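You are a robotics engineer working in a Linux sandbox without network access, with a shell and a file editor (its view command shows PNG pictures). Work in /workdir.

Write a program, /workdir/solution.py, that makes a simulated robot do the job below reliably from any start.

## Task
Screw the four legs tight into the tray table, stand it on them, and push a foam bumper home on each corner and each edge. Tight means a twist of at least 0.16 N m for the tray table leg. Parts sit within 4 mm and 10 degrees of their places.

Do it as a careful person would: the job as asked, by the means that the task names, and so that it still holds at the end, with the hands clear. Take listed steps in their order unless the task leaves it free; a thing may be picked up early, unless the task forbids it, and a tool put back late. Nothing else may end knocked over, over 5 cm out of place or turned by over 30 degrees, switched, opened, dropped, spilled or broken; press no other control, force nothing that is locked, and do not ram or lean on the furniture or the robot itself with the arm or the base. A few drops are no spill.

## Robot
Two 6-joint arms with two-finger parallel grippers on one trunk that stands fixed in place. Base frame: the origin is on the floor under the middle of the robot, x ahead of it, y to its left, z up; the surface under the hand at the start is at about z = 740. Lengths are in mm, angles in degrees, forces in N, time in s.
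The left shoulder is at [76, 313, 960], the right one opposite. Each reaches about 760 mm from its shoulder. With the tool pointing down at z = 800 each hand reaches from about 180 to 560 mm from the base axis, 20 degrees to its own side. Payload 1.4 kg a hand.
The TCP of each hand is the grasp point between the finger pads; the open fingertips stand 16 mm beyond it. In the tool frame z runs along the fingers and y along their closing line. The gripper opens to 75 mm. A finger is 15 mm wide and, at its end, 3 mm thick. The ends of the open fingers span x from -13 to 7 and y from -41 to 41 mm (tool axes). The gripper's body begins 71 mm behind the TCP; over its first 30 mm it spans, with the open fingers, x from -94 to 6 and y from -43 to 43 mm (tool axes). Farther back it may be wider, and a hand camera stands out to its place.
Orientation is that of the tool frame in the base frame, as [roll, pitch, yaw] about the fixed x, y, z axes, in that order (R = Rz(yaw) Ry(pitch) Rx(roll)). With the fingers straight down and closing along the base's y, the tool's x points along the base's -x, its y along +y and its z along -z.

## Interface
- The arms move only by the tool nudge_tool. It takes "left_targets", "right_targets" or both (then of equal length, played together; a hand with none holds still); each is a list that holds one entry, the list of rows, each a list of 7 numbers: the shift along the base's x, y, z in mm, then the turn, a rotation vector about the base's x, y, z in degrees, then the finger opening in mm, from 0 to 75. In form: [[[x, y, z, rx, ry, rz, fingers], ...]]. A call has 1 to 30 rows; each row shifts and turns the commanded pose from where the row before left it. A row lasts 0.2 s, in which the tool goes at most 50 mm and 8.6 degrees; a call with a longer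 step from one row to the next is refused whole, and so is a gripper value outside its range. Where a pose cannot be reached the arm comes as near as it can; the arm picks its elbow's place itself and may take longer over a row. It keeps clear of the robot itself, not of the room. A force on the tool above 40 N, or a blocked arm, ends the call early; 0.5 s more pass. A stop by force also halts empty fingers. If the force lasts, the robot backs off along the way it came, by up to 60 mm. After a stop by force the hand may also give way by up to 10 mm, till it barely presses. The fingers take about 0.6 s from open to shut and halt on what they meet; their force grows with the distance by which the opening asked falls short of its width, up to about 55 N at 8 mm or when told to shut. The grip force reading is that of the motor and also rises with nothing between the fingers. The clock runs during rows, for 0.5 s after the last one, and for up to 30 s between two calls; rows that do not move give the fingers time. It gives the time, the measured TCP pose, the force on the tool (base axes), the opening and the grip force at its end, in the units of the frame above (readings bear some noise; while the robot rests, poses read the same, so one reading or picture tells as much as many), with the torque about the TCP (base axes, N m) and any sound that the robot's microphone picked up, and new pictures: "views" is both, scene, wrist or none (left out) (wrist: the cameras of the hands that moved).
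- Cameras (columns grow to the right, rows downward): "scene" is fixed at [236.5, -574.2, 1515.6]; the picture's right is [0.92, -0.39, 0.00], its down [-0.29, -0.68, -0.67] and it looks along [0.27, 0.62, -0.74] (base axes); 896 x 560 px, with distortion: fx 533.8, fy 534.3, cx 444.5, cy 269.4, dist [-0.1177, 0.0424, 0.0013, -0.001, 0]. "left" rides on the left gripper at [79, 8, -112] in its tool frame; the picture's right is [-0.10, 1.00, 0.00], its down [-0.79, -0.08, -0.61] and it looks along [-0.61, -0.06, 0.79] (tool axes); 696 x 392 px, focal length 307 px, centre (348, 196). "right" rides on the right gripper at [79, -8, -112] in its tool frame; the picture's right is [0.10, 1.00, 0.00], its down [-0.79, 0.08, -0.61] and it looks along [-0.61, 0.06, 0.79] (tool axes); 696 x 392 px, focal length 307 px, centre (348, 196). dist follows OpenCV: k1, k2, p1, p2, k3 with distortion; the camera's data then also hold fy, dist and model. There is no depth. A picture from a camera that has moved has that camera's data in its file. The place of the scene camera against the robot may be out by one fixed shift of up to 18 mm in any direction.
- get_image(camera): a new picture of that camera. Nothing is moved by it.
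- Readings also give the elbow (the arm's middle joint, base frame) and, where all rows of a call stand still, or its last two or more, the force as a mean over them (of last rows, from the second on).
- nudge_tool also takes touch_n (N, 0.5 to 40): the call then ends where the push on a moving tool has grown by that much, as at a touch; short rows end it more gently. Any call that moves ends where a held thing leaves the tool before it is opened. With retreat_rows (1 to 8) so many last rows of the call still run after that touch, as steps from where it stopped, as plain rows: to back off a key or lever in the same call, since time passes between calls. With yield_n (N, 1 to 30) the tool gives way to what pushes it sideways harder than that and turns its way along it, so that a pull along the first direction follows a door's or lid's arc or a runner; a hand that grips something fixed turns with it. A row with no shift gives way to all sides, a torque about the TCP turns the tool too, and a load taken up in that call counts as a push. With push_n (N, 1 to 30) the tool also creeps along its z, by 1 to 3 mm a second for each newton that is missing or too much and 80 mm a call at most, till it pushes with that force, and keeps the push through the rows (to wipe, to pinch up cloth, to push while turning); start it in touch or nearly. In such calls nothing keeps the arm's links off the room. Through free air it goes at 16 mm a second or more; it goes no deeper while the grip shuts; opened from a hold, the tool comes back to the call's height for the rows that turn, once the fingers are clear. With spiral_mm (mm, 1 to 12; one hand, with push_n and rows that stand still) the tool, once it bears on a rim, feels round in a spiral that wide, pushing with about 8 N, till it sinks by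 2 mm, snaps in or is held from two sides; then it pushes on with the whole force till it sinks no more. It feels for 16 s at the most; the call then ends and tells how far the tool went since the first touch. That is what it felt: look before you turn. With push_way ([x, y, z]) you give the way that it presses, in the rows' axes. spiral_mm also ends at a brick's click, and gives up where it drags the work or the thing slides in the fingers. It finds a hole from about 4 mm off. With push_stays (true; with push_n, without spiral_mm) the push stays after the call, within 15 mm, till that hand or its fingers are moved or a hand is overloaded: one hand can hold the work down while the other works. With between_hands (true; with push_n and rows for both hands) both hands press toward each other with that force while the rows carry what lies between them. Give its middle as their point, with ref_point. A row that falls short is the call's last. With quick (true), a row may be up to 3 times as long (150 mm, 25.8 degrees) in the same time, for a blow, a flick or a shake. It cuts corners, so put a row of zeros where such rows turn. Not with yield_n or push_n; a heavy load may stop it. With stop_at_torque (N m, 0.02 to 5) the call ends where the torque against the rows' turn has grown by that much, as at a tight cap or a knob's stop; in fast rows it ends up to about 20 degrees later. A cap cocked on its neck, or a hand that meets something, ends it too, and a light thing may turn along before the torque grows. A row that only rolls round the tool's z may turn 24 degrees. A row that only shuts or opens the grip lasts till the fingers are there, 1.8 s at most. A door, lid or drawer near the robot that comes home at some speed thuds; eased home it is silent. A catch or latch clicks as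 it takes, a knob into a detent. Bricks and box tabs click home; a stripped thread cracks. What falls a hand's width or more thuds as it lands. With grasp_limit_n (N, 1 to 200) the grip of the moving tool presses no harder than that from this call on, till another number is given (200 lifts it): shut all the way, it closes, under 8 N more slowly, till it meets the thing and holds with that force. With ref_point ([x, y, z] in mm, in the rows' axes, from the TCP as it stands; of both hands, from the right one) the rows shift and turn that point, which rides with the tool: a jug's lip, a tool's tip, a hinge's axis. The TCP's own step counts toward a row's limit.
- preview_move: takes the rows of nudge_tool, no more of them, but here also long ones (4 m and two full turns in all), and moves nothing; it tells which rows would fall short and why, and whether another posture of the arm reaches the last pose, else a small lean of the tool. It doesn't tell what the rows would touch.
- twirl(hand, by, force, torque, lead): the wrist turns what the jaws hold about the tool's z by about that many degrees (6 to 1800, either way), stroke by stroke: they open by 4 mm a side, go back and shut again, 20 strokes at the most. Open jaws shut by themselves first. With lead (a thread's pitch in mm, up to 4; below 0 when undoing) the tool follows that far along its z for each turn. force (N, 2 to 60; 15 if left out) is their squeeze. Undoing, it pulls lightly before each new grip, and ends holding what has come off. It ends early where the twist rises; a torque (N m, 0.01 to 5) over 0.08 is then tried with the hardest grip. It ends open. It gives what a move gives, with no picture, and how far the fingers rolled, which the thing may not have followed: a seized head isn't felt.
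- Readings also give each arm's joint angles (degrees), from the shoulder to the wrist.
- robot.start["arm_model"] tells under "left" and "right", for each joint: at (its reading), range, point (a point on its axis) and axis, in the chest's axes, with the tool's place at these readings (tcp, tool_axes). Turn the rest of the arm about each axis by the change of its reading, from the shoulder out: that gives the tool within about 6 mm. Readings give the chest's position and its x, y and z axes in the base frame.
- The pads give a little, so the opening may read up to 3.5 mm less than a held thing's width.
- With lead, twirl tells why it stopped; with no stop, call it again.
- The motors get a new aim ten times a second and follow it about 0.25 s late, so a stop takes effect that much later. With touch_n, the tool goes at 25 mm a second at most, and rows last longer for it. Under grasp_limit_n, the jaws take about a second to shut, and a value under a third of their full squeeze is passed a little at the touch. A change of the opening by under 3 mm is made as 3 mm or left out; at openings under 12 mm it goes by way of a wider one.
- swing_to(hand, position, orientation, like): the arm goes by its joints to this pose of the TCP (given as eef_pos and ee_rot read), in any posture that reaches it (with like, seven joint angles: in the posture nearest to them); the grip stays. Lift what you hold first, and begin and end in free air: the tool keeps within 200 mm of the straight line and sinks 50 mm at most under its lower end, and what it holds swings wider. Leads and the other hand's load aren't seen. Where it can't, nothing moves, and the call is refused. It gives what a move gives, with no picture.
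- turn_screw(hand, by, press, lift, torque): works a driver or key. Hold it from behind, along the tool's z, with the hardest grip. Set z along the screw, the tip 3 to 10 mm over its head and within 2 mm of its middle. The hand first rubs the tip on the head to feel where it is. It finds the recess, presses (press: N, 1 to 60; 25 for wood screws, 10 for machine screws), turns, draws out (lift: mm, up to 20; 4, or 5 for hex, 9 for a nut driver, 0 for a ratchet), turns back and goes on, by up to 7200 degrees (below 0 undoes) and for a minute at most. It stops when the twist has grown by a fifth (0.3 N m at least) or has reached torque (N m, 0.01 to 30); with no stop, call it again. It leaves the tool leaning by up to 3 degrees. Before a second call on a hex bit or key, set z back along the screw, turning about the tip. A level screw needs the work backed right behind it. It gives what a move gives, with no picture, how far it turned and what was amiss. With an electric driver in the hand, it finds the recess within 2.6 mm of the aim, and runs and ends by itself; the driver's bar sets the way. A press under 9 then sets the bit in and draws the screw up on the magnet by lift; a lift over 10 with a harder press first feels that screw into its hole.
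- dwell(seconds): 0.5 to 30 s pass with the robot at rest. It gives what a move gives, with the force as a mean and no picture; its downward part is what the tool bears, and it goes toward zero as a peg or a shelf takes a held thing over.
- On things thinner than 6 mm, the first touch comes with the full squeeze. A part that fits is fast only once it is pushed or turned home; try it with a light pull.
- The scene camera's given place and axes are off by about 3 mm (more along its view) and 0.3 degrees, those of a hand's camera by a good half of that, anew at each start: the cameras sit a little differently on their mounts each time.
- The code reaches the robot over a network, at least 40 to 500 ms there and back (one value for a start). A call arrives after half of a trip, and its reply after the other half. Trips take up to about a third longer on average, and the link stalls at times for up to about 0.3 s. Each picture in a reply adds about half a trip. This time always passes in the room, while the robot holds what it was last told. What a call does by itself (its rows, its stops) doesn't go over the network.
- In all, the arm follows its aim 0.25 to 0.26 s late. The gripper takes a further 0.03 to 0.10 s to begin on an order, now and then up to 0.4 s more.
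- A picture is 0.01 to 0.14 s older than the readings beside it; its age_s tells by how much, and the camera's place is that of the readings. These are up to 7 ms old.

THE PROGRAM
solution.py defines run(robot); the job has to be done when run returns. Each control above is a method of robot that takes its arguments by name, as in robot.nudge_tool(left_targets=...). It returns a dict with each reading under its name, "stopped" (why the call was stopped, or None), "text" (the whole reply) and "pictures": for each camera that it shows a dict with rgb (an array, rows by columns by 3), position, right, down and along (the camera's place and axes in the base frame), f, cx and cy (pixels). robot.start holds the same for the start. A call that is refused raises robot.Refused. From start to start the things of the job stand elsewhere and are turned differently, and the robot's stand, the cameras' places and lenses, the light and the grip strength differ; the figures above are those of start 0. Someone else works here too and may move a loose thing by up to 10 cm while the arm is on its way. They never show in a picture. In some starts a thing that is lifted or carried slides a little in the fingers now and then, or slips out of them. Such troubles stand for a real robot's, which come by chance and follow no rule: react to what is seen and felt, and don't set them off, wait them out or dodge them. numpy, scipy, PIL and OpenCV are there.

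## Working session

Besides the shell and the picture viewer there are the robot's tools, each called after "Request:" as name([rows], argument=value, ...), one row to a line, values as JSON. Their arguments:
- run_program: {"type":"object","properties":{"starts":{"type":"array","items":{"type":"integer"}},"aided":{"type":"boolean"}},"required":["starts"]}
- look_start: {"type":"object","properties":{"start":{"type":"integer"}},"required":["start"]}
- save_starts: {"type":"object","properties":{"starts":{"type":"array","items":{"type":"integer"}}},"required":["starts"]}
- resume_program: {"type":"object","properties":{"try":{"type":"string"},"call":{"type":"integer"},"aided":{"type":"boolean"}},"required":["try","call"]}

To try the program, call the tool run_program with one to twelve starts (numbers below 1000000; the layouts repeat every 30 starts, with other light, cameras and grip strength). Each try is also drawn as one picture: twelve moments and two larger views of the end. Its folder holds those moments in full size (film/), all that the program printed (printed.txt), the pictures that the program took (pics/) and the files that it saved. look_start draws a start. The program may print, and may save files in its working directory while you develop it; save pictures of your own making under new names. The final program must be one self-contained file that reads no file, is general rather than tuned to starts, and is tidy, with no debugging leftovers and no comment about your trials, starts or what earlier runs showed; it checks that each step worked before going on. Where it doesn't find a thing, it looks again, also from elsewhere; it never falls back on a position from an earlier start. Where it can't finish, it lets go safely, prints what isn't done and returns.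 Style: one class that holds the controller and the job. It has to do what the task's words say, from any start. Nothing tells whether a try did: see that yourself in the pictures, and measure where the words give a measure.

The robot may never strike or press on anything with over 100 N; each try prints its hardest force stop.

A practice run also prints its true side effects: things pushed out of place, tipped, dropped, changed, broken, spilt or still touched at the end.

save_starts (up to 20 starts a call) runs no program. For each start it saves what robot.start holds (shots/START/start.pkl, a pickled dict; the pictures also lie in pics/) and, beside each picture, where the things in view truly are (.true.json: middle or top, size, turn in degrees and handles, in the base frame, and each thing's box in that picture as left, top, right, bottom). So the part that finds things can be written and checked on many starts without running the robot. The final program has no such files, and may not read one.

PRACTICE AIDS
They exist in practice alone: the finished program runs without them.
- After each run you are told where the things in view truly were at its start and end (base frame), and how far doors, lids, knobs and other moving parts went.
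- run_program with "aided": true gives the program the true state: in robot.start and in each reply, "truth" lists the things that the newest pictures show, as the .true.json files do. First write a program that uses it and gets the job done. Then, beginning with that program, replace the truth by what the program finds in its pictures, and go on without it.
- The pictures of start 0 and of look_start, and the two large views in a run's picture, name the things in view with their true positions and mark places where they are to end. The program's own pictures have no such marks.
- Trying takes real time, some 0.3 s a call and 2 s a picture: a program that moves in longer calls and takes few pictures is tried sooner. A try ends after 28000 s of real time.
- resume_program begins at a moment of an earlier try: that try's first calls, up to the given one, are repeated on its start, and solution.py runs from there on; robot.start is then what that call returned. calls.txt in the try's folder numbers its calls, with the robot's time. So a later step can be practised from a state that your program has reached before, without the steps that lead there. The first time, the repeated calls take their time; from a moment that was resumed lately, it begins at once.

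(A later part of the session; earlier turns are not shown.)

Request:
run_program(starts=[122,125,126,128,131,134,135,138,140,141,143,144], aided=true)

```text
start 122: the program ran to its end; ended at 2026 s after 699 calls; force stops 2, the hardest at 45 N; side effects: none; picture: runs/069_start122/film.png
truly, at the start (base frame, mm): tray table top middle [360.0, -40.0, 760.0], turned -90.0 degrees; tray table leg middle [507.0, 170.0, 761.0], turned 173.0 degrees; tray table leg middle [354.0, 388.0, 760.0], turned -176.0 degrees; tray table leg middle [462.0, 328.0, 762.0], turned -57.0 degrees; tray table leg middle [213.0, 442.0, 756.0], turned -80.0 degrees; corner bumper middle [321.0, 194.0, 762.0], turned 45.0 degrees; corner bumper middle [321.0, 294.0, 762.0], turned 45.0 degrees; corner bumper middle [231.0, 194.0, 762.0], turned 45.0 degrees; corner bumper middle [231.0, 294.0, 762.0], turned 45.0 degrees; long edge bumper middle [360.0, -261.0, 762.0], turned 0.0 degrees; short edge bumper middle [280.0, -386.0, 762.0], turned 0.0 degrees; long edge bumper middle [360.0, -323.0, 762.0], turned 0.0 degrees; short edge bumper middle [440.0, -386.0, 762.0], turned 0.0 degrees; work board middle [360.0, -40.0, 743.0], turned -90.0 degrees; tray table leaflet middle [728.0, -60.0, 873.0], turned -88.0 degrees
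truly, at the end (base frame, mm): tray table top middle [397.0, 60.0, 876.0], turned -86.0 degrees; tray table leg middle [322.0, 172.0, 811.0], turned 52.0 degrees; tray table leg middle [456.0, 181.0, 811.0], turned -5.0 degrees; corner bumper middle [509.0, -84.0, 884.0], turned 49.0 degrees; corner bumper middle [286.0, 204.0, 884.0], turned -131.0 degrees; corner bumper middle [488.0, 218.0, 884.0], turned 139.0 degrees; long edge bumper middle [287.0, 52.0, 884.0], turned -86.0 degrees; short edge bumper middle [386.0, 219.0, 884.0], turned -176.0 degrees; long edge bumper middle [507.0, 67.0, 884.0], turned 94.0 degrees; short edge bumper middle [408.0, -100.0, 884.0], turned 4.0 degrees
The table is assembled.
calls 699 time 2025.5 cpu 176 wall 2730

start 125: the program ran to its end; ended at 1992 s after 665 calls; force stops 0; side effects: none; picture: runs/069_start125/film.png
truly, at the start (base frame, mm): tray table top middle [360.0, 60.0, 760.0], turned -90.0 degrees; tray table leg middle [406.0, 440.0, 761.0], turned 136.0 degrees; tray table leg middle [580.0, 20.0, 756.0], turned 155.0 degrees; tray table leg middle [405.0, 385.0, 811.0], turned 12.0 degrees; tray table leg middle [482.0, 381.0, 762.0], turned -148.0 degrees; corner bumper middle [321.0, 294.0, 762.0], turned 45.0 degrees; corner bumper middle [321.0, 394.0, 762.0], turned 45.0 degrees; corner bumper middle [231.0, 294.0, 762.0], turned 45.0 degrees; corner bumper middle [231.0, 394.0, 762.0], turned 45.0 degrees; long edge bumper middle [360.0, -161.0, 762.0], turned 0.0 degrees; short edge bumper middle [280.0, -286.0, 762.0], turned 0.0 degrees; long edge bumper middle [360.0, -223.0, 762.0], turned 0.0 degrees; short edge bumper middle [440.0, -286.0, 762.0], turned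 0.0 degrees; work board middle [360.0, 60.0, 743.0], turned -90.0 degrees
truly, at the end (base frame, mm): tray table top middle [391.0, 94.0, 876.0], turned -85.0 degrees; tray table leg middle [448.0, 216.0, 811.0], turned 34.0 degrees; tray table leg middle [315.0, 205.0, 811.0], turned -64.0 degrees; corner bumper middle [504.0, -49.0, 884.0], turned 50.0 degrees; corner bumper middle [480.0, 253.0, 884.0], turned 140.0 degrees; corner bumper middle [278.0, 236.0, 884.0], turned -130.0 degrees; long edge bumper middle [281.0, 85.0, 884.0], turned -85.0 degrees; short edge bumper middle [378.0, 253.0, 884.0], turned -175.0 degrees; long edge bumper middle [501.0, 103.0, 884.0], turned 95.0 degrees; short edge bumper middle [404.0, -66.0, 884.0], turned 5.0 degrees
next_step: the right hand missed the leg 2
next_step: the leg 2 or the tray is not where it was
next_step: a move was stopped: stopped in row 6 (right hand): the held thing left the tool; the commanded pose is now the measured one
The table is assembled.
calls 665 time 1992.2 cpu 167 wall 2699

start 126: the program ran to its end; ended at 2480 s after 771 calls; force stops 0; side effects: none; picture: runs/069_start126/film.png
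truly, at the start (base frame, mm): tray table top middle [360.0, 110.0, 760.0], turned -90.0 degrees; tray table leg middle [547.0, 486.0, 760.0], turned -76.0 degrees; tray table leg middle [396.0, 598.0, 756.0], turned -93.0 degrees; tray table leg middle [555.0, 151.0, 759.0], turned -17.0 degrees; tray table leg middle [519.0, 272.0, 762.0], turned -5.0 degrees; corner bumper middle [321.0, 344.0, 762.0], turned 45.0 degrees; corner bumper middle [321.0, 444.0, 762.0], turned 45.0 degrees; corner bumper middle [231.0, 344.0, 762.0], turned 45.0 degrees; corner bumper middle [231.0, 444.0, 762.0], turned 45.0 degrees; long edge bumper middle [360.0, -111.0, 762.0], turned 0.0 degrees; short edge bumper middle [280.0, -236.0, 762.0], turned 0.0 degrees; long edge bumper middle [360.0, -173.0, 762.0], turned 0.0 degrees; short edge bumper middle [440.0, -236.0, 762.0], turned 0.0 degrees; work board middle [360.0, 110.0, 743.0], turned -90.0 degrees; tray table leaflet middle [684.0, 120.0, 873.0], turned -90.0 degrees
truly, at the end (base frame, mm): tray table top middle [404.0, 75.0, 876.0], turned -91.0 degrees; tray table leg middle [473.0, 191.0, 811.0], turned -165.0 degrees; tray table leg middle [335.0, -41.0, 811.0], turned 23.0 degrees; tray table leg middle [339.0, 193.0, 811.0], turned 117.0 degrees; corner bumper middle [507.0, 225.0, 884.0], turned 134.0 degrees; corner bumper middle [305.0, 228.0, 884.0], turned -136.0 degrees; corner bumper middle [300.0, -74.0, 884.0], turned -46.0 degrees; corner bumper middle [502.0, -78.0, 884.0], turned 44.0 degrees; long edge bumper middle [408.0, 28.0, 905.0], turned 133.0 degrees; short edge bumper middle [406.0, 235.0, 884.0], turned 179.0 degrees; long edge bumper middle [294.0, 77.0, 884.0], turned -91.0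 degrees; short edge bumper middle [401.0, -85.0, 884.0], turned -1.0 degrees
next_step: the long bumper 1 didn't go onto the rim
next_step: a move was stopped: stopped in row 20 (left hand): the held thing left the tool; the commanded pose is now the measured one
next_step: no bumper can be brought to its place
next_step: no bumper can be brought to its place
next_step: no bumper can be brought to its place
next_step: no bumper can be brought to its place
next_step: no bumper can be brought to its place
Not done: the long bumper 1 isn't pushed home
calls 771 time 2480.0 cpu 192 wall 3175

start 128: the program ran to its end; ended at 1960 s after 704 calls; force stops 0; side effects: none; picture: runs/069_start128/film.png
truly, at the start (base frame, mm): tray table top middle [358.0, 12.0, 760.0], turned 177.0 degrees; tray table leg middle [346.0, 177.0, 761.0], turned -116.0 degrees; tray table leg middle [517.0, 385.0, 761.0], turned -56.0 degrees; tray table leg middle [519.0, 196.0, 761.0], turned -97.0 degrees; tray table leg middle [422.0, 359.0, 762.0], turned 152.0 degrees; corner bumper middle [321.0, 294.0, 762.0], turned 45.0 degrees; corner bumper middle [321.0, 394.0, 762.0], turned 45.0 degrees; corner bumper middle [231.0, 394.0, 762.0], turned 45.0 degrees; long edge bumper middle [360.0, -161.0, 762.0], turned 0.0 degrees; short edge bumper middle [280.0, -286.0, 762.0], turned 0.0 degrees; long edge bumper middle [360.0, -223.0, 762.0], turned 0.0 degrees; short edge bumper middle [440.0, -286.0, 762.0], turned 0.0 degrees; work board middle [360.0, 60.0, 743.0], turned -90.0 degrees; tray table leaflet middle [690.0, 79.0, 873.0], turned -88.0 degrees
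truly, at the end (base frame, mm): tray table top middle [382.0, 92.0, 876.0], turned -85.0 degrees; corner bumper middle [470.0, 251.0, 884.0], turned 140.0 degrees; corner bumper middle [495.0, -51.0, 884.0], turned 50.0 degrees; corner bumper middle [293.0, -68.0, 884.0], turned -40.0 degrees; corner bumper middle [268.0, 234.0, 884.0], turned -130.0 degrees; long edge bumper middle [272.0, 82.0, 884.0], turned -85.0 degrees; short edge bumper middle [369.0, 251.0, 884.0], turned -175.0 degrees; long edge bumper middle [491.0, 101.0, 884.0], turned 95.0 degrees; short edge bumper middle [395.0, -68.0, 884.0], turned 5.0 degrees
next_step: the left hand missed the tray
The table is assembled.
calls 704 time 1959.5 cpu 159 wall 2665

start 131: the program ran to its end; ended at 1850 s after 616 calls; force stops 0; side effects: none; picture: runs/069_start131/film.png
truly, at the start (base frame, mm): tray table top middle [330.0, 56.0, 760.0], turned 88.0 degrees; tray table leg middle [414.0, 359.0, 761.0], turned 100.0 degrees; tray table leg middle [286.0, 473.0, 761.0], turned 174.0 degrees; tray table leg middle [528.0, 84.0, 761.0], turned 151.0 degrees; tray table leg middle [530.0, 412.0, 761.0], turned -130.0 degrees; corner bumper middle [321.0, 294.0, 762.0], turned 45.0 degrees; corner bumper middle [321.0, 394.0, 762.0], turned 45.0 degrees; corner bumper middle [231.0, 294.0, 762.0], turned 45.0 degrees; corner bumper middle [231.0, 394.0, 762.0], turned 45.0 degrees; long edge bumper middle [360.0, -161.0, 762.0], turned 0.0 degrees; short edge bumper middle [280.0, -286.0, 762.0], turned 0.0 degrees; long edge bumper middle [360.0, -223.0, 762.0], turned 0.0 degrees; short edge bumper middle [440.0, -286.0, 762.0], turned 0.0 degrees; work board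 middle [360.0, 60.0, 743.0], turned -90.0 degrees; tray table leaflet middle [705.0, 53.0, 873.0], turned -96.0 degrees
truly, at the end (base frame, mm): tray table top middle [381.0, 87.0, 876.0], turned 93.0 degrees; tray table leg middle [307.0, 200.0, 811.0], turned 154.0 degrees; tray table leg middle [441.0, 208.0, 811.0], turned -120.0 degrees; corner bumper middle [473.0, 244.0, 884.0], turned 138.0 degrees; corner bumper middle [288.0, -69.0, 884.0], turned -42.0 degrees; corner bumper middle [271.0, 233.0, 884.0], turned -132.0 degrees; long edge bumper middle [491.0, 94.0, 884.0], turned 93.0 degrees; short edge bumper middle [372.0, 247.0, 884.0], turned -177.0 degrees; long edge bumper middle [271.0, 81.0, 884.0], turned -87.0 degrees; short edge bumper middle [390.0, -72.0, 884.0], turned 3.0 degrees
The table is assembled.
calls 616 time 1849.9 cpu 143 wall 2521

start 134: the program ran to its end; ended at 2185 s after 749 calls; force stops 1, the hardest at 50 N; side effects: none; picture: runs/069_start134/film.png
truly, at the start (base frame, mm): tray table top middle [444.0, 110.0, 760.0], turned 0.0 degrees; tray table leg middle [509.0, 292.0, 761.0], turned -69.0 degrees; tray table leg middle [457.0, 376.0, 761.0], turned -151.0 degrees; tray table leg middle [468.0, 522.0, 761.0], turned -64.0 degrees; tray table leg middle [228.0, 215.0, 760.0], turned -108.0 degrees; corner bumper middle [371.0, 344.0, 762.0], turned 45.0 degrees; corner bumper middle [371.0, 444.0, 762.0], turned 45.0 degrees; corner bumper middle [281.0, 344.0, 762.0], turned 45.0 degrees; corner bumper middle [281.0, 444.0, 762.0], turned 45.0 degrees; long edge bumper middle [410.0, -111.0, 762.0], turned 0.0 degrees; short edge bumper middle [330.0, -236.0, 762.0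], turned 0.0 degrees; long edge bumper middle [410.0, -173.0, 762.0], turned 0.0 degrees; short edge bumper middle [490.0, -236.0, 762.0], turned 0.0 degrees; work board middle [410.0, 110.0, 743.0], turned -90.0 degrees
truly, at the end (base frame, mm): tray table top middle [367.0, 120.0, 876.0], turned 92.0 degrees; tray table leg middle [296.0, 235.0, 811.0], turned 99.0 degrees; tray table leg middle [430.0, 239.0, 811.0], turned -137.0 degrees; corner bumper middle [464.0, 274.0, 884.0], turned 137.0 degrees; corner bumper middle [261.0, 268.0, 884.0], turned -133.0 degrees; corner bumper middle [270.0, -34.0, 884.0], turned -43.0 degrees; long edge bumper middle [257.0, 117.0, 884.0], turned -88.0 degrees; short edge bumper middle [362.0, 280.0, 884.0], turned -178.0 degrees; long edge bumper middle [477.0, 123.0, 884.0], turned 92.0 degrees; short edge bumper middle [371.0, -40.0, 884.0], turned 2.0 degrees
next_step: a move was stopped: out of reach
next_step: the long bumper 1 or the tray is not where it was
The table is assembled.
calls 749 time 2184.6 cpu 198 wall 3016

start 135: the program ran to its end; ended at 1159 s after 406 calls; force stops 0; side effects: none; picture: runs/069_start135/film.png
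truly, at the start (base frame, mm): tray table top middle [460.0, -40.0, 760.0], turned -90.0 degrees; tray table leg middle [536.0, 365.0, 761.0], turned -27.0 degrees; tray table leg middle [627.0, 124.0, 761.0], turned 25.0 degrees; tray table leg middle [630.0, 190.0, 761.0], turned -150.0 degrees; tray table leg middle [557.0, 233.0, 762.0], turned 142.0 degrees; corner bumper middle [421.0, 194.0, 762.0], turned 45.0 degrees; corner bumper middle [421.0, 294.0, 762.0], turned 45.0 degrees; corner bumper middle [331.0, 194.0, 762.0], turned 45.0 degrees; corner bumper middle [331.0, 294.0, 762.0], turned 45.0 degrees; long edge bumper middle [460.0, -261.0, 762.0], turned 0.0 degrees; short edge bumper middle [380.0, -386.0, 762.0], turned 0.0 degrees; long edge bumper middle [460.0, -323.0, 762.0], turned 0.0 degrees; short edge bumper middle [540.0, -386.0, 762.0], turned 0.0 degrees; work board middle [460.0, -40.0, 743.0], turned -90.0 degrees
truly, at the end (base frame, mm): tray table top middle [427.0, -9.0, 857.0], turned -88.0 degrees; tray table leg middle [342.0, 104.0, 905.0], turned -88.0 degrees; tray table leg middle [376.0, 106.0, 776.0], turned -71.0 degrees; tray table leg middle [352.0, -129.0, 905.0], turned 93.0 degrees; tray table leg middle [385.0, -128.0, 776.0], turned -77.0 degrees; corner bumper middle [422.0, 194.0, 762.0], turned 47.0 degrees; corner bumper middle [422.0, 294.0, 762.0], turned 45.0 degrees; corner bumper middle [332.0, 194.0, 762.0], turned 45.0 degrees; corner bumper middle [332.0, 294.0, 762.0], turned 45.0 degrees; long edge bumper middle [460.0, -261.0, 762.0], turned 0.0 degrees; short edge bumper middle [380.0, -386.0, 762.0], turned 0.0 degrees; long edge bumper middle [460.0, -323.0, 762.0], turned 0.0 degrees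; short edge bumper middle [540.0, -386.0, 762.0], turned 0.0 degrees
next_step: the table was held up on its way: stopped in row 7 (right hand): the held thing left the tool; the commanded pose is now the measured one
next_step: no place to look from
next_step: the long bumper 2 was not found
Not done: the table doesn't stand on its legs; the corner bumper 1 isn't pushed home; the corner bumper 2 isn't pushed home; the corner bumper 3 isn't pushed home; the corner bumper 4 isn't pushed home; the long bumper 1 isn't pushed home; the long bumper 2 isn't pushed home; the short bumper 1 isn't pushed home; the short bumper 2 isn't pushed home
calls 406 time 1158.9 cpu 125 wall 1422

start 138: the program ran to its end; ended at 2424 s after 810 calls; force stops 0; side effects: tray strip1 on the floor; picture: runs/069_start138/film.png
truly, at the start (base frame, mm): tray table top middle [410.0, 60.0, 760.0], turned -90.0 degrees; tray table leg middle [248.0, 129.0, 761.0], turned -32.0 degrees; tray table leg middle [566.0, 124.0, 761.0], turned 166.0 degrees; tray table leg middle [672.0, 282.0, 756.0], turned 163.0 degrees; tray table leg middle [505.0, 277.0, 762.0], turned -59.0 degrees; corner bumper middle [371.0, 294.0, 762.0], turned 45.0 degrees; corner bumper middle [371.0, 394.0, 762.0], turned 45.0 degrees; corner bumper middle [281.0, 294.0, 762.0], turned 45.0 degrees; corner bumper middle [281.0, 394.0, 762.0], turned 45.0 degrees; long edge bumper middle [410.0, -161.0, 762.0], turned 0.0 degrees; short edge bumper middle [330.0, -286.0, 762.0], turned 0.0 degrees; long edge bumper middle [410.0, -223.0, 762.0], turned 0.0 degrees; short edge bumper middle [490.0, -286.0, 762.0], turned 0.0 degrees; work board middle [410.0, 60.0, 743.0], turned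 -90.0 degrees
truly, at the end (base frame, mm): tray table top middle [374.0, 73.0, 876.0], turned -84.0 degrees; tray table leg middle [429.0, 197.0, 811.0], turned 66.0 degrees; tray table leg middle [295.0, 183.0, 811.0], turned -170.0 degrees; corner bumper middle [491.0, -66.0, 884.0], turned 51.0 degrees; corner bumper middle [459.0, 234.0, 884.0], turned 141.0 degrees; corner bumper middle [290.0, -88.0, 884.0], turned -39.0 degrees; corner bumper middle [258.0, 213.0, 884.0], turned -129.0 degrees; long edge bumper middle [185.0, 180.0, 54.0], turned 87.0 degrees; short edge bumper middle [391.0, -86.0, 884.0], turned 6.0 degrees; long edge bumper middle [484.0, 85.0, 884.0], turned 96.0 degrees; short edge bumper middle [357.0, 232.0, 884.0], turned -174.0 degrees
next_step: the long bumper 1 didn't go onto the rim
next_step: the long bumper 1 was not found
next_step: the long bumper 1 was not found
next_step: the long bumper 1 was not found
next_step: no bumper can be brought to its place
next_step: no bumper can be brought to its place
next_step: no bumper can be brought to its place
next_step: no bumper can be brought to its place
next_step: no bumper can be brought to its place
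next_step: no bumper can be brought to its place
next_step: no bumper can be brought to its place
next_step: no bumper can be brought to its place
Not done: the long bumper 1 isn't pushed home
calls 810 time 2423.6 cpu 190 wall 3222

start 140: the program ran to its end; ended at 1798 s after 624 calls; force stops 0; side effects: none; picture: runs/069_start140/film.png
truly, at the start (base frame, mm): tray table top middle [360.0, 60.0, 760.0], turned -90.0 degrees; tray table leg middle [559.0, 31.0, 755.0], turned -5.0 degrees; tray table leg middle [511.0, 285.0, 761.0], turned 169.0 degrees; tray table leg middle [575.0, 162.0, 756.0], turned -26.0 degrees; tray table leg middle [447.0, 292.0, 761.0], turned 18.0 degrees; corner bumper middle [321.0, 294.0, 762.0], turned 45.0 degrees; corner bumper middle [321.0, 394.0, 762.0], turned 45.0 degrees; corner bumper middle [231.0, 294.0, 762.0], turned 45.0 degrees; corner bumper middle [231.0, 394.0, 762.0], turned 45.0 degrees; long edge bumper middle [360.0, -161.0, 762.0], turned 0.0 degrees; short edge bumper middle [280.0, -286.0, 762.0], turned 0.0 degrees; long edge bumper middle [360.0, -223.0, 762.0], turned 0.0 degrees; short edge bumper middle [440.0, -286.0, 762.0], turned 0.0 degrees; work board middle [360.0, 60.0, 743.0], turned -90.0 degrees; tray table leaflet middle [710.0, 118.0, 873.0], turned -90.0 degrees
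truly, at the end (base frame, mm): tray table top middle [368.0, 84.0, 876.0], turned -84.0 degrees; tray table leg middle [314.0, -39.0, 811.0], turned 11.0 degrees; corner bumper middle [453.0, 245.0, 884.0], turned 141.0 degrees; corner bumper middle [283.0, -77.0, 884.0], turned -39.0 degrees; corner bumper middle [252.0, 224.0, 884.0], turned -129.0 degrees; long edge bumper middle [259.0, 73.0, 884.0], turned -84.0 degrees; short edge bumper middle [351.0, 244.0, 884.0], turned -174.0 degrees; long edge bumper middle [477.0, 96.0, 884.0], turned 96.0 degrees; short edge bumper middle [385.0, -75.0, 884.0], turned 6.0 degrees
The table is assembled.
calls 624 time 1798.0 cpu 138 wall 2456

start 141: the program ran to its end; ended at 1927 s after 629 calls; force stops 0; side effects: none; picture: runs/069_start141/film.png
truly, at the start (base frame, mm): tray table top middle [313.0, -53.0, 760.0], turned 86.0 degrees; tray table leg middle [400.0, 380.0, 761.0], turned -134.0 degrees; tray table leg middle [414.0, 304.0, 761.0], turned -134.0 degrees; tray table leg middle [537.0, 220.0, 761.0], turned -91.0 degrees; tray table leg middle [513.0, 336.0, 761.0], turned 120.0 degrees; corner bumper middle [321.0, 194.0, 762.0], turned 45.0 degrees; corner bumper middle [321.0, 294.0, 762.0], turned 45.0 degrees; corner bumper middle [231.0, 194.0, 762.0], turned 45.0 degrees; corner bumper middle [231.0, 294.0, 762.0], turned 45.0 degrees; long edge bumper middle [360.0, -261.0, 762.0], turned 0.0 degrees; short edge bumper middle [280.0, -386.0, 762.0], turned 0.0 degrees; long edge bumper middle [360.0, -323.0, 762.0], turned 0.0 degrees; short edge bumper middle [440.0, -386.0, 762.0], turned 0.0 degrees; work board middle [360.0, -40.0, 743.0], turned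 -90.0 degrees
truly, at the end (base frame, mm): tray table top middle [382.0, -5.0, 876.0], turned 91.0 degrees; tray table leg middle [313.0, 111.0, 811.0], turned 43.0 degrees; tray table leg middle [451.0, -121.0, 811.0], turned 12.0 degrees; tray table leg middle [447.0, 113.0, 811.0], turned -11.0 degrees; corner bumper middle [481.0, 148.0, 884.0], turned 136.0 degrees; corner bumper middle [278.0, 145.0, 884.0], turned -134.0 degrees; corner bumper middle [486.0, -154.0, 884.0], turned 46.0 degrees; corner bumper middle [284.0, -158.0, 884.0], turned -44.0 degrees; long edge bumper middle [492.0, -3.0, 884.0], turned 91.0 degrees; short edge bumper middle [379.0, 155.0, 884.0], turned -179.0 degrees; long edge bumper middle [272.0, -7.0, 884.0], turned -89.0 degrees; short edge bumper middle [385.0, -165.0, 884.0], turned 1.0 degrees
The table is assembled.
calls 629 time 1927.1 cpu 140 wall 2583

start 143: the program ran to its end; ended at 1907 s after 678 calls; force stops 0; side effects: none; picture: runs/069_start143/film.png
truly, at the start (base frame, mm): tray table top middle [380.0, -65.0, 760.0], turned -178.0 degrees; tray table leg middle [423.0, 119.0, 761.0], turned -127.0 degrees; tray table leg middle [421.0, 289.0, 761.0], turned -137.0 degrees; tray table leg middle [584.0, 156.0, 756.0], turned 161.0 degrees; tray table leg middle [418.0, 361.0, 761.0], turned -136.0 degrees; corner bumper middle [321.0, 194.0, 762.0], turned 45.0 degrees; corner bumper middle [321.0, 294.0, 762.0], turned 45.0 degrees; corner bumper middle [231.0, 194.0, 762.0], turned 45.0 degrees; corner bumper middle [231.0, 294.0, 762.0], turned 45.0 degrees; long edge bumper middle [360.0, -261.0, 762.0], turned 0.0 degrees; short edge bumper middle [280.0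, -386.0, 762.0], turned 0.0 degrees; long edge bumper middle [360.0, -323.0, 762.0], turned 0.0 degrees; short edge bumper middle [440.0, -386.0, 762.0], turned 0.0 degrees; work board middle [360.0, -40.0, 743.0], turned -90.0 degrees
truly, at the end (base frame, mm): tray table top middle [366.0, -26.0, 876.0], turned 89.0 degrees; tray table leg middle [435.0, 89.0, 811.0], turned -170.0 degrees; tray table leg middle [296.0, -142.0, 811.0], turned -31.0 degrees; tray table leg middle [301.0, 92.0, 811.0], turned -133.0 degrees; tray table leg middle [430.0, -145.0, 811.0], turned -44.0 degrees; corner bumper middle [470.0, 123.0, 884.0], turned 134.0 degrees; corner bumper middle [464.0, -180.0, 884.0], turned 44.0 degrees; corner bumper middle [261.0, -176.0, 884.0], turned -46.0 degrees; corner bumper middle [267.0, 127.0, 884.0], turned -136.0 degrees; long edge bumper middle [476.0, -29.0, 884.0], turned 89.0 degrees; short edge bumper middle [332.0, 46.0, 906.0], turned -64.0 degrees; long edge bumper middle [256.0, -24.0, 884.0], turned -91.0 degrees; short edge bumper middle [362.0, -186.0, 884.0], turned -1.0 degrees
next_step: a move was stopped: stopped in row 5 (left hand): the held thing left the tool; the commanded pose is now the measured one
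next_step: the left hand missed the short bumper 2
next_step: the left hand missed the short bumper 2
next_step: the short bumper 2 has moved
next_step: the left hand missed the short bumper 2
next_step: the left hand missed the short bumper 2
next_step: the left hand missed the short bumper 2
next_step: no bumper can be brought to its place
Not done: the short bumper 2 isn't pushed home
calls 678 time 1906.5 cpu 171 wall 2552

start 144: the program ran to its end; ended at 2093 s after 661 calls; force stops 0; side effects: none; picture: runs/069_start144/film.png
truly, at the start (base frame, mm): tray table top middle [460.0, 10.0, 760.0], turned -90.0 degrees; tray table leg middle [609.0, -80.0, 761.0], turned 169.0 degrees; tray table leg middle [663.0, 329.0, 759.0], turned 66.0 degrees; tray table leg middle [627.0, 216.0, 761.0], turned 154.0 degrees; tray table leg middle [626.0, 382.0, 761.0], turned -120.0 degrees; corner bumper middle [421.0, 244.0, 762.0], turned 45.0 degrees; corner bumper middle [421.0, 344.0, 762.0], turned 45.0 degrees; corner bumper middle [331.0, 244.0, 762.0], turned 45.0 degrees; corner bumper middle [331.0, 344.0, 762.0], turned 45.0 degrees; long edge bumper middle [460.0, -211.0, 762.0], turned 0.0 degrees; short edge bumper middle [380.0, -336.0, 762.0], turned 0.0 degrees; long edge bumper middle [460.0, -273.0, 762.0], turned 0.0 degrees; short edge bumper middle [540.0, -336.0, 762.0], turned 0.0 degrees; work board middle [460.0, 10.0, 743.0], turned -90.0 degrees
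truly, at the end (base frame, mm): tray table top middle [381.0, 27.0, 876.0], turned -92.0 degrees; tray table leg middle [443.0, -93.0, 811.0], turned -11.0 degrees; tray table leg middle [453.0, 141.0, 811.0], turned 150.0 degrees; tray table leg middle [320.0, 147.0, 811.0], turned 170.0 degrees; corner bumper middle [274.0, -120.0, 884.0], turned -47.0 degrees; corner bumper middle [287.0, 183.0, 884.0], turned -137.0 degrees; corner bumper middle [476.0, -128.0, 884.0], turned 43.0 degrees; corner bumper middle [489.0, 174.0, 884.0], turned 133.0 degrees; long edge bumper middle [491.0, 22.0, 884.0], turned 88.0 degrees; short edge bumper middle [375.0, -133.0, 884.0], turned -2.0 degrees; long edge bumper middle [272.0, 32.0, 884.0], turned -92.0 degrees; short edge bumper middle [388.0, 187.0, 884.0], turned 178.0 degrees
The table is assembled.
calls 661 time 2093.2 cpu 159 wall 2860
```

```bash
cd /workdir; for s in 126 135 138 143; do echo == $s; wc -l runs/069_start$s/log.txt; grep -n "next_step\|!!" runs/069_start$s/log.txt | head -20; done; cat dev/w.sh dev/x.sh
```

```text
== 126
816 runs/069_start126/log.txt
510:[465 1521] MISHAP the long bumper 1 didn't go onto the rim ['next_step', 'next_bumper_step', 'fit_bumper', 'work_onto_rim']
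722:[687 2230] MISHAP no bumper can be brought to its place ['next_step', 'next_bumper_step']
758:[721 2339] MISHAP no bumper can be brought to its place ['next_step', 'next_bumper_step']
777:[737 2382] MISHAP no bumper can be brought to its place ['next_step', 'next_bumper_step']
795:[752 2428] MISHAP no bumper can be brought to its place ['next_step', 'next_bumper_step']
813:[765 2465] MISHAP no bumper can be brought to its place ['next_step', 'next_bumper_step']
== 135
496 runs/069_start135/log.txt
302:[277 846] MISHAP the table was held up on its way: stopped in row 7 (right hand): the held thing left the tool; the commanded pose is now the measured one ['next_step', 'tip_onto_feet', 'carry_table']
317:[289 879] MISHAP no place to look from ['next_step', 'find', 'look_at']
419:[352 1033] MISHAP the long bumper 2 was not found ['next_step', 'find']
== 138
765 runs/069_start138/log.txt
574:[576 1793] MISHAP the long bumper 1 didn't go onto the rim ['next_step', 'next_bumper_step', 'fit_bumper', 'work_onto_rim']
598:[603 1869] MISHAP the long bumper 1 was not found ['next_step', 'find']
619:[624 1923] MISHAP the long bumper 1 was not found ['next_step', 'find']
640:[648 1992] MISHAP the long bumper 1 was not found ['next_step', 'find']
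741:[775 2366] MISHAP no bumper can be brought to its place ['next_step', 'next_bumper_step']
744:[780 2374] MISHAP no bumper can be brought to its place ['next_step', 'next_bumper_step']
747:[784 2380] MISHAP no bumper can be brought to its place ['next_step', 'next_bumper_step']
750:[788 2386] MISHAP no bumper can be brought to its place ['next_step', 'next_bumper_step']
753:[792 2392] MISHAP no bumper can be brought to its place ['next_step', 'next_bumper_step']
756:[796 2398] MISHAP no bumper can be brought to its place ['next_step', 'next_bumper_step']
759:[800 2404] MISHAP no bumper can be brought to its place ['next_step', 'next_bumper_step']
762:[804 2411] MISHAP no bumper can be brought to its place ['next_step', 'next_bumper_step']
== 143
685 runs/069_start143/log.txt
620:[611 1748] MISHAP the left hand missed the short bumper 2 ['next_step', 'next_bumper_step', 'pick_up', 'clasp']
630:[620 1766] MISHAP the left hand missed the short bumper 2 ['next_step', 'next_bumper_step', 'pick_up', 'clasp']
639:[626 1776] MISHAP the short bumper 2 has moved ['next_step', 'next_bumper_step', 'pick_up', 'reach']
650:[640 1812] MISHAP the left hand missed the short bumper 2 ['next_step', 'next_bumper_step', 'pick_up', 'clasp']
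660:[651 1842] MISHAP the left hand missed the short bumper 2 ['next_step', 'next_bumper_step', 'pick_up', 'clasp']
676:[668 1888] MISHAP the left hand missed the short bumper 2 ['next_step', 'next_bumper_step', 'pick_up', 'clasp']
682:[672 1893] MISHAP no bumper can be brought to its place ['next_step', 'next_bumper_step']
#!/bin/bash
# w.sh RUN from to : only plans and troubles
awk -v a=$2 -v b=$3 '{n=substr($1,2)+0; if ($1 ~ /^\[/ && n>=a && n<=b) print}' /workdir/runs/$1/log.txt | grep -E "${G:-MISHAP|STOPPED|fitting.*left|fitting.*right|pushing.*hold|SOUND|MARK (find|rake|tip|shift|set_down|end)}" | sed -e 's/ (the readings are from after the stop)//; s/a move was stopped: //; s/array//; s/  */ /g; s/ bumper//; s/ at \[[^]]*\] \[[^]]*\]//' | cut -c1-${W:-140}
#!/bin/bash
# x.sh RUN : entries and pushes, short
grep -E "   miss| rim |MISH|heard|pushing|STOPPED" /workdir/runs/$1/log.txt | sed -e 's/\[(.*)\] //; s/q \[.*//; s/array//; s/ bumper//; s/  */ /g; s/, \[[0-9. ,-]*\], [-0-9.]*)$//' | cut -c1-${W:-110}
```

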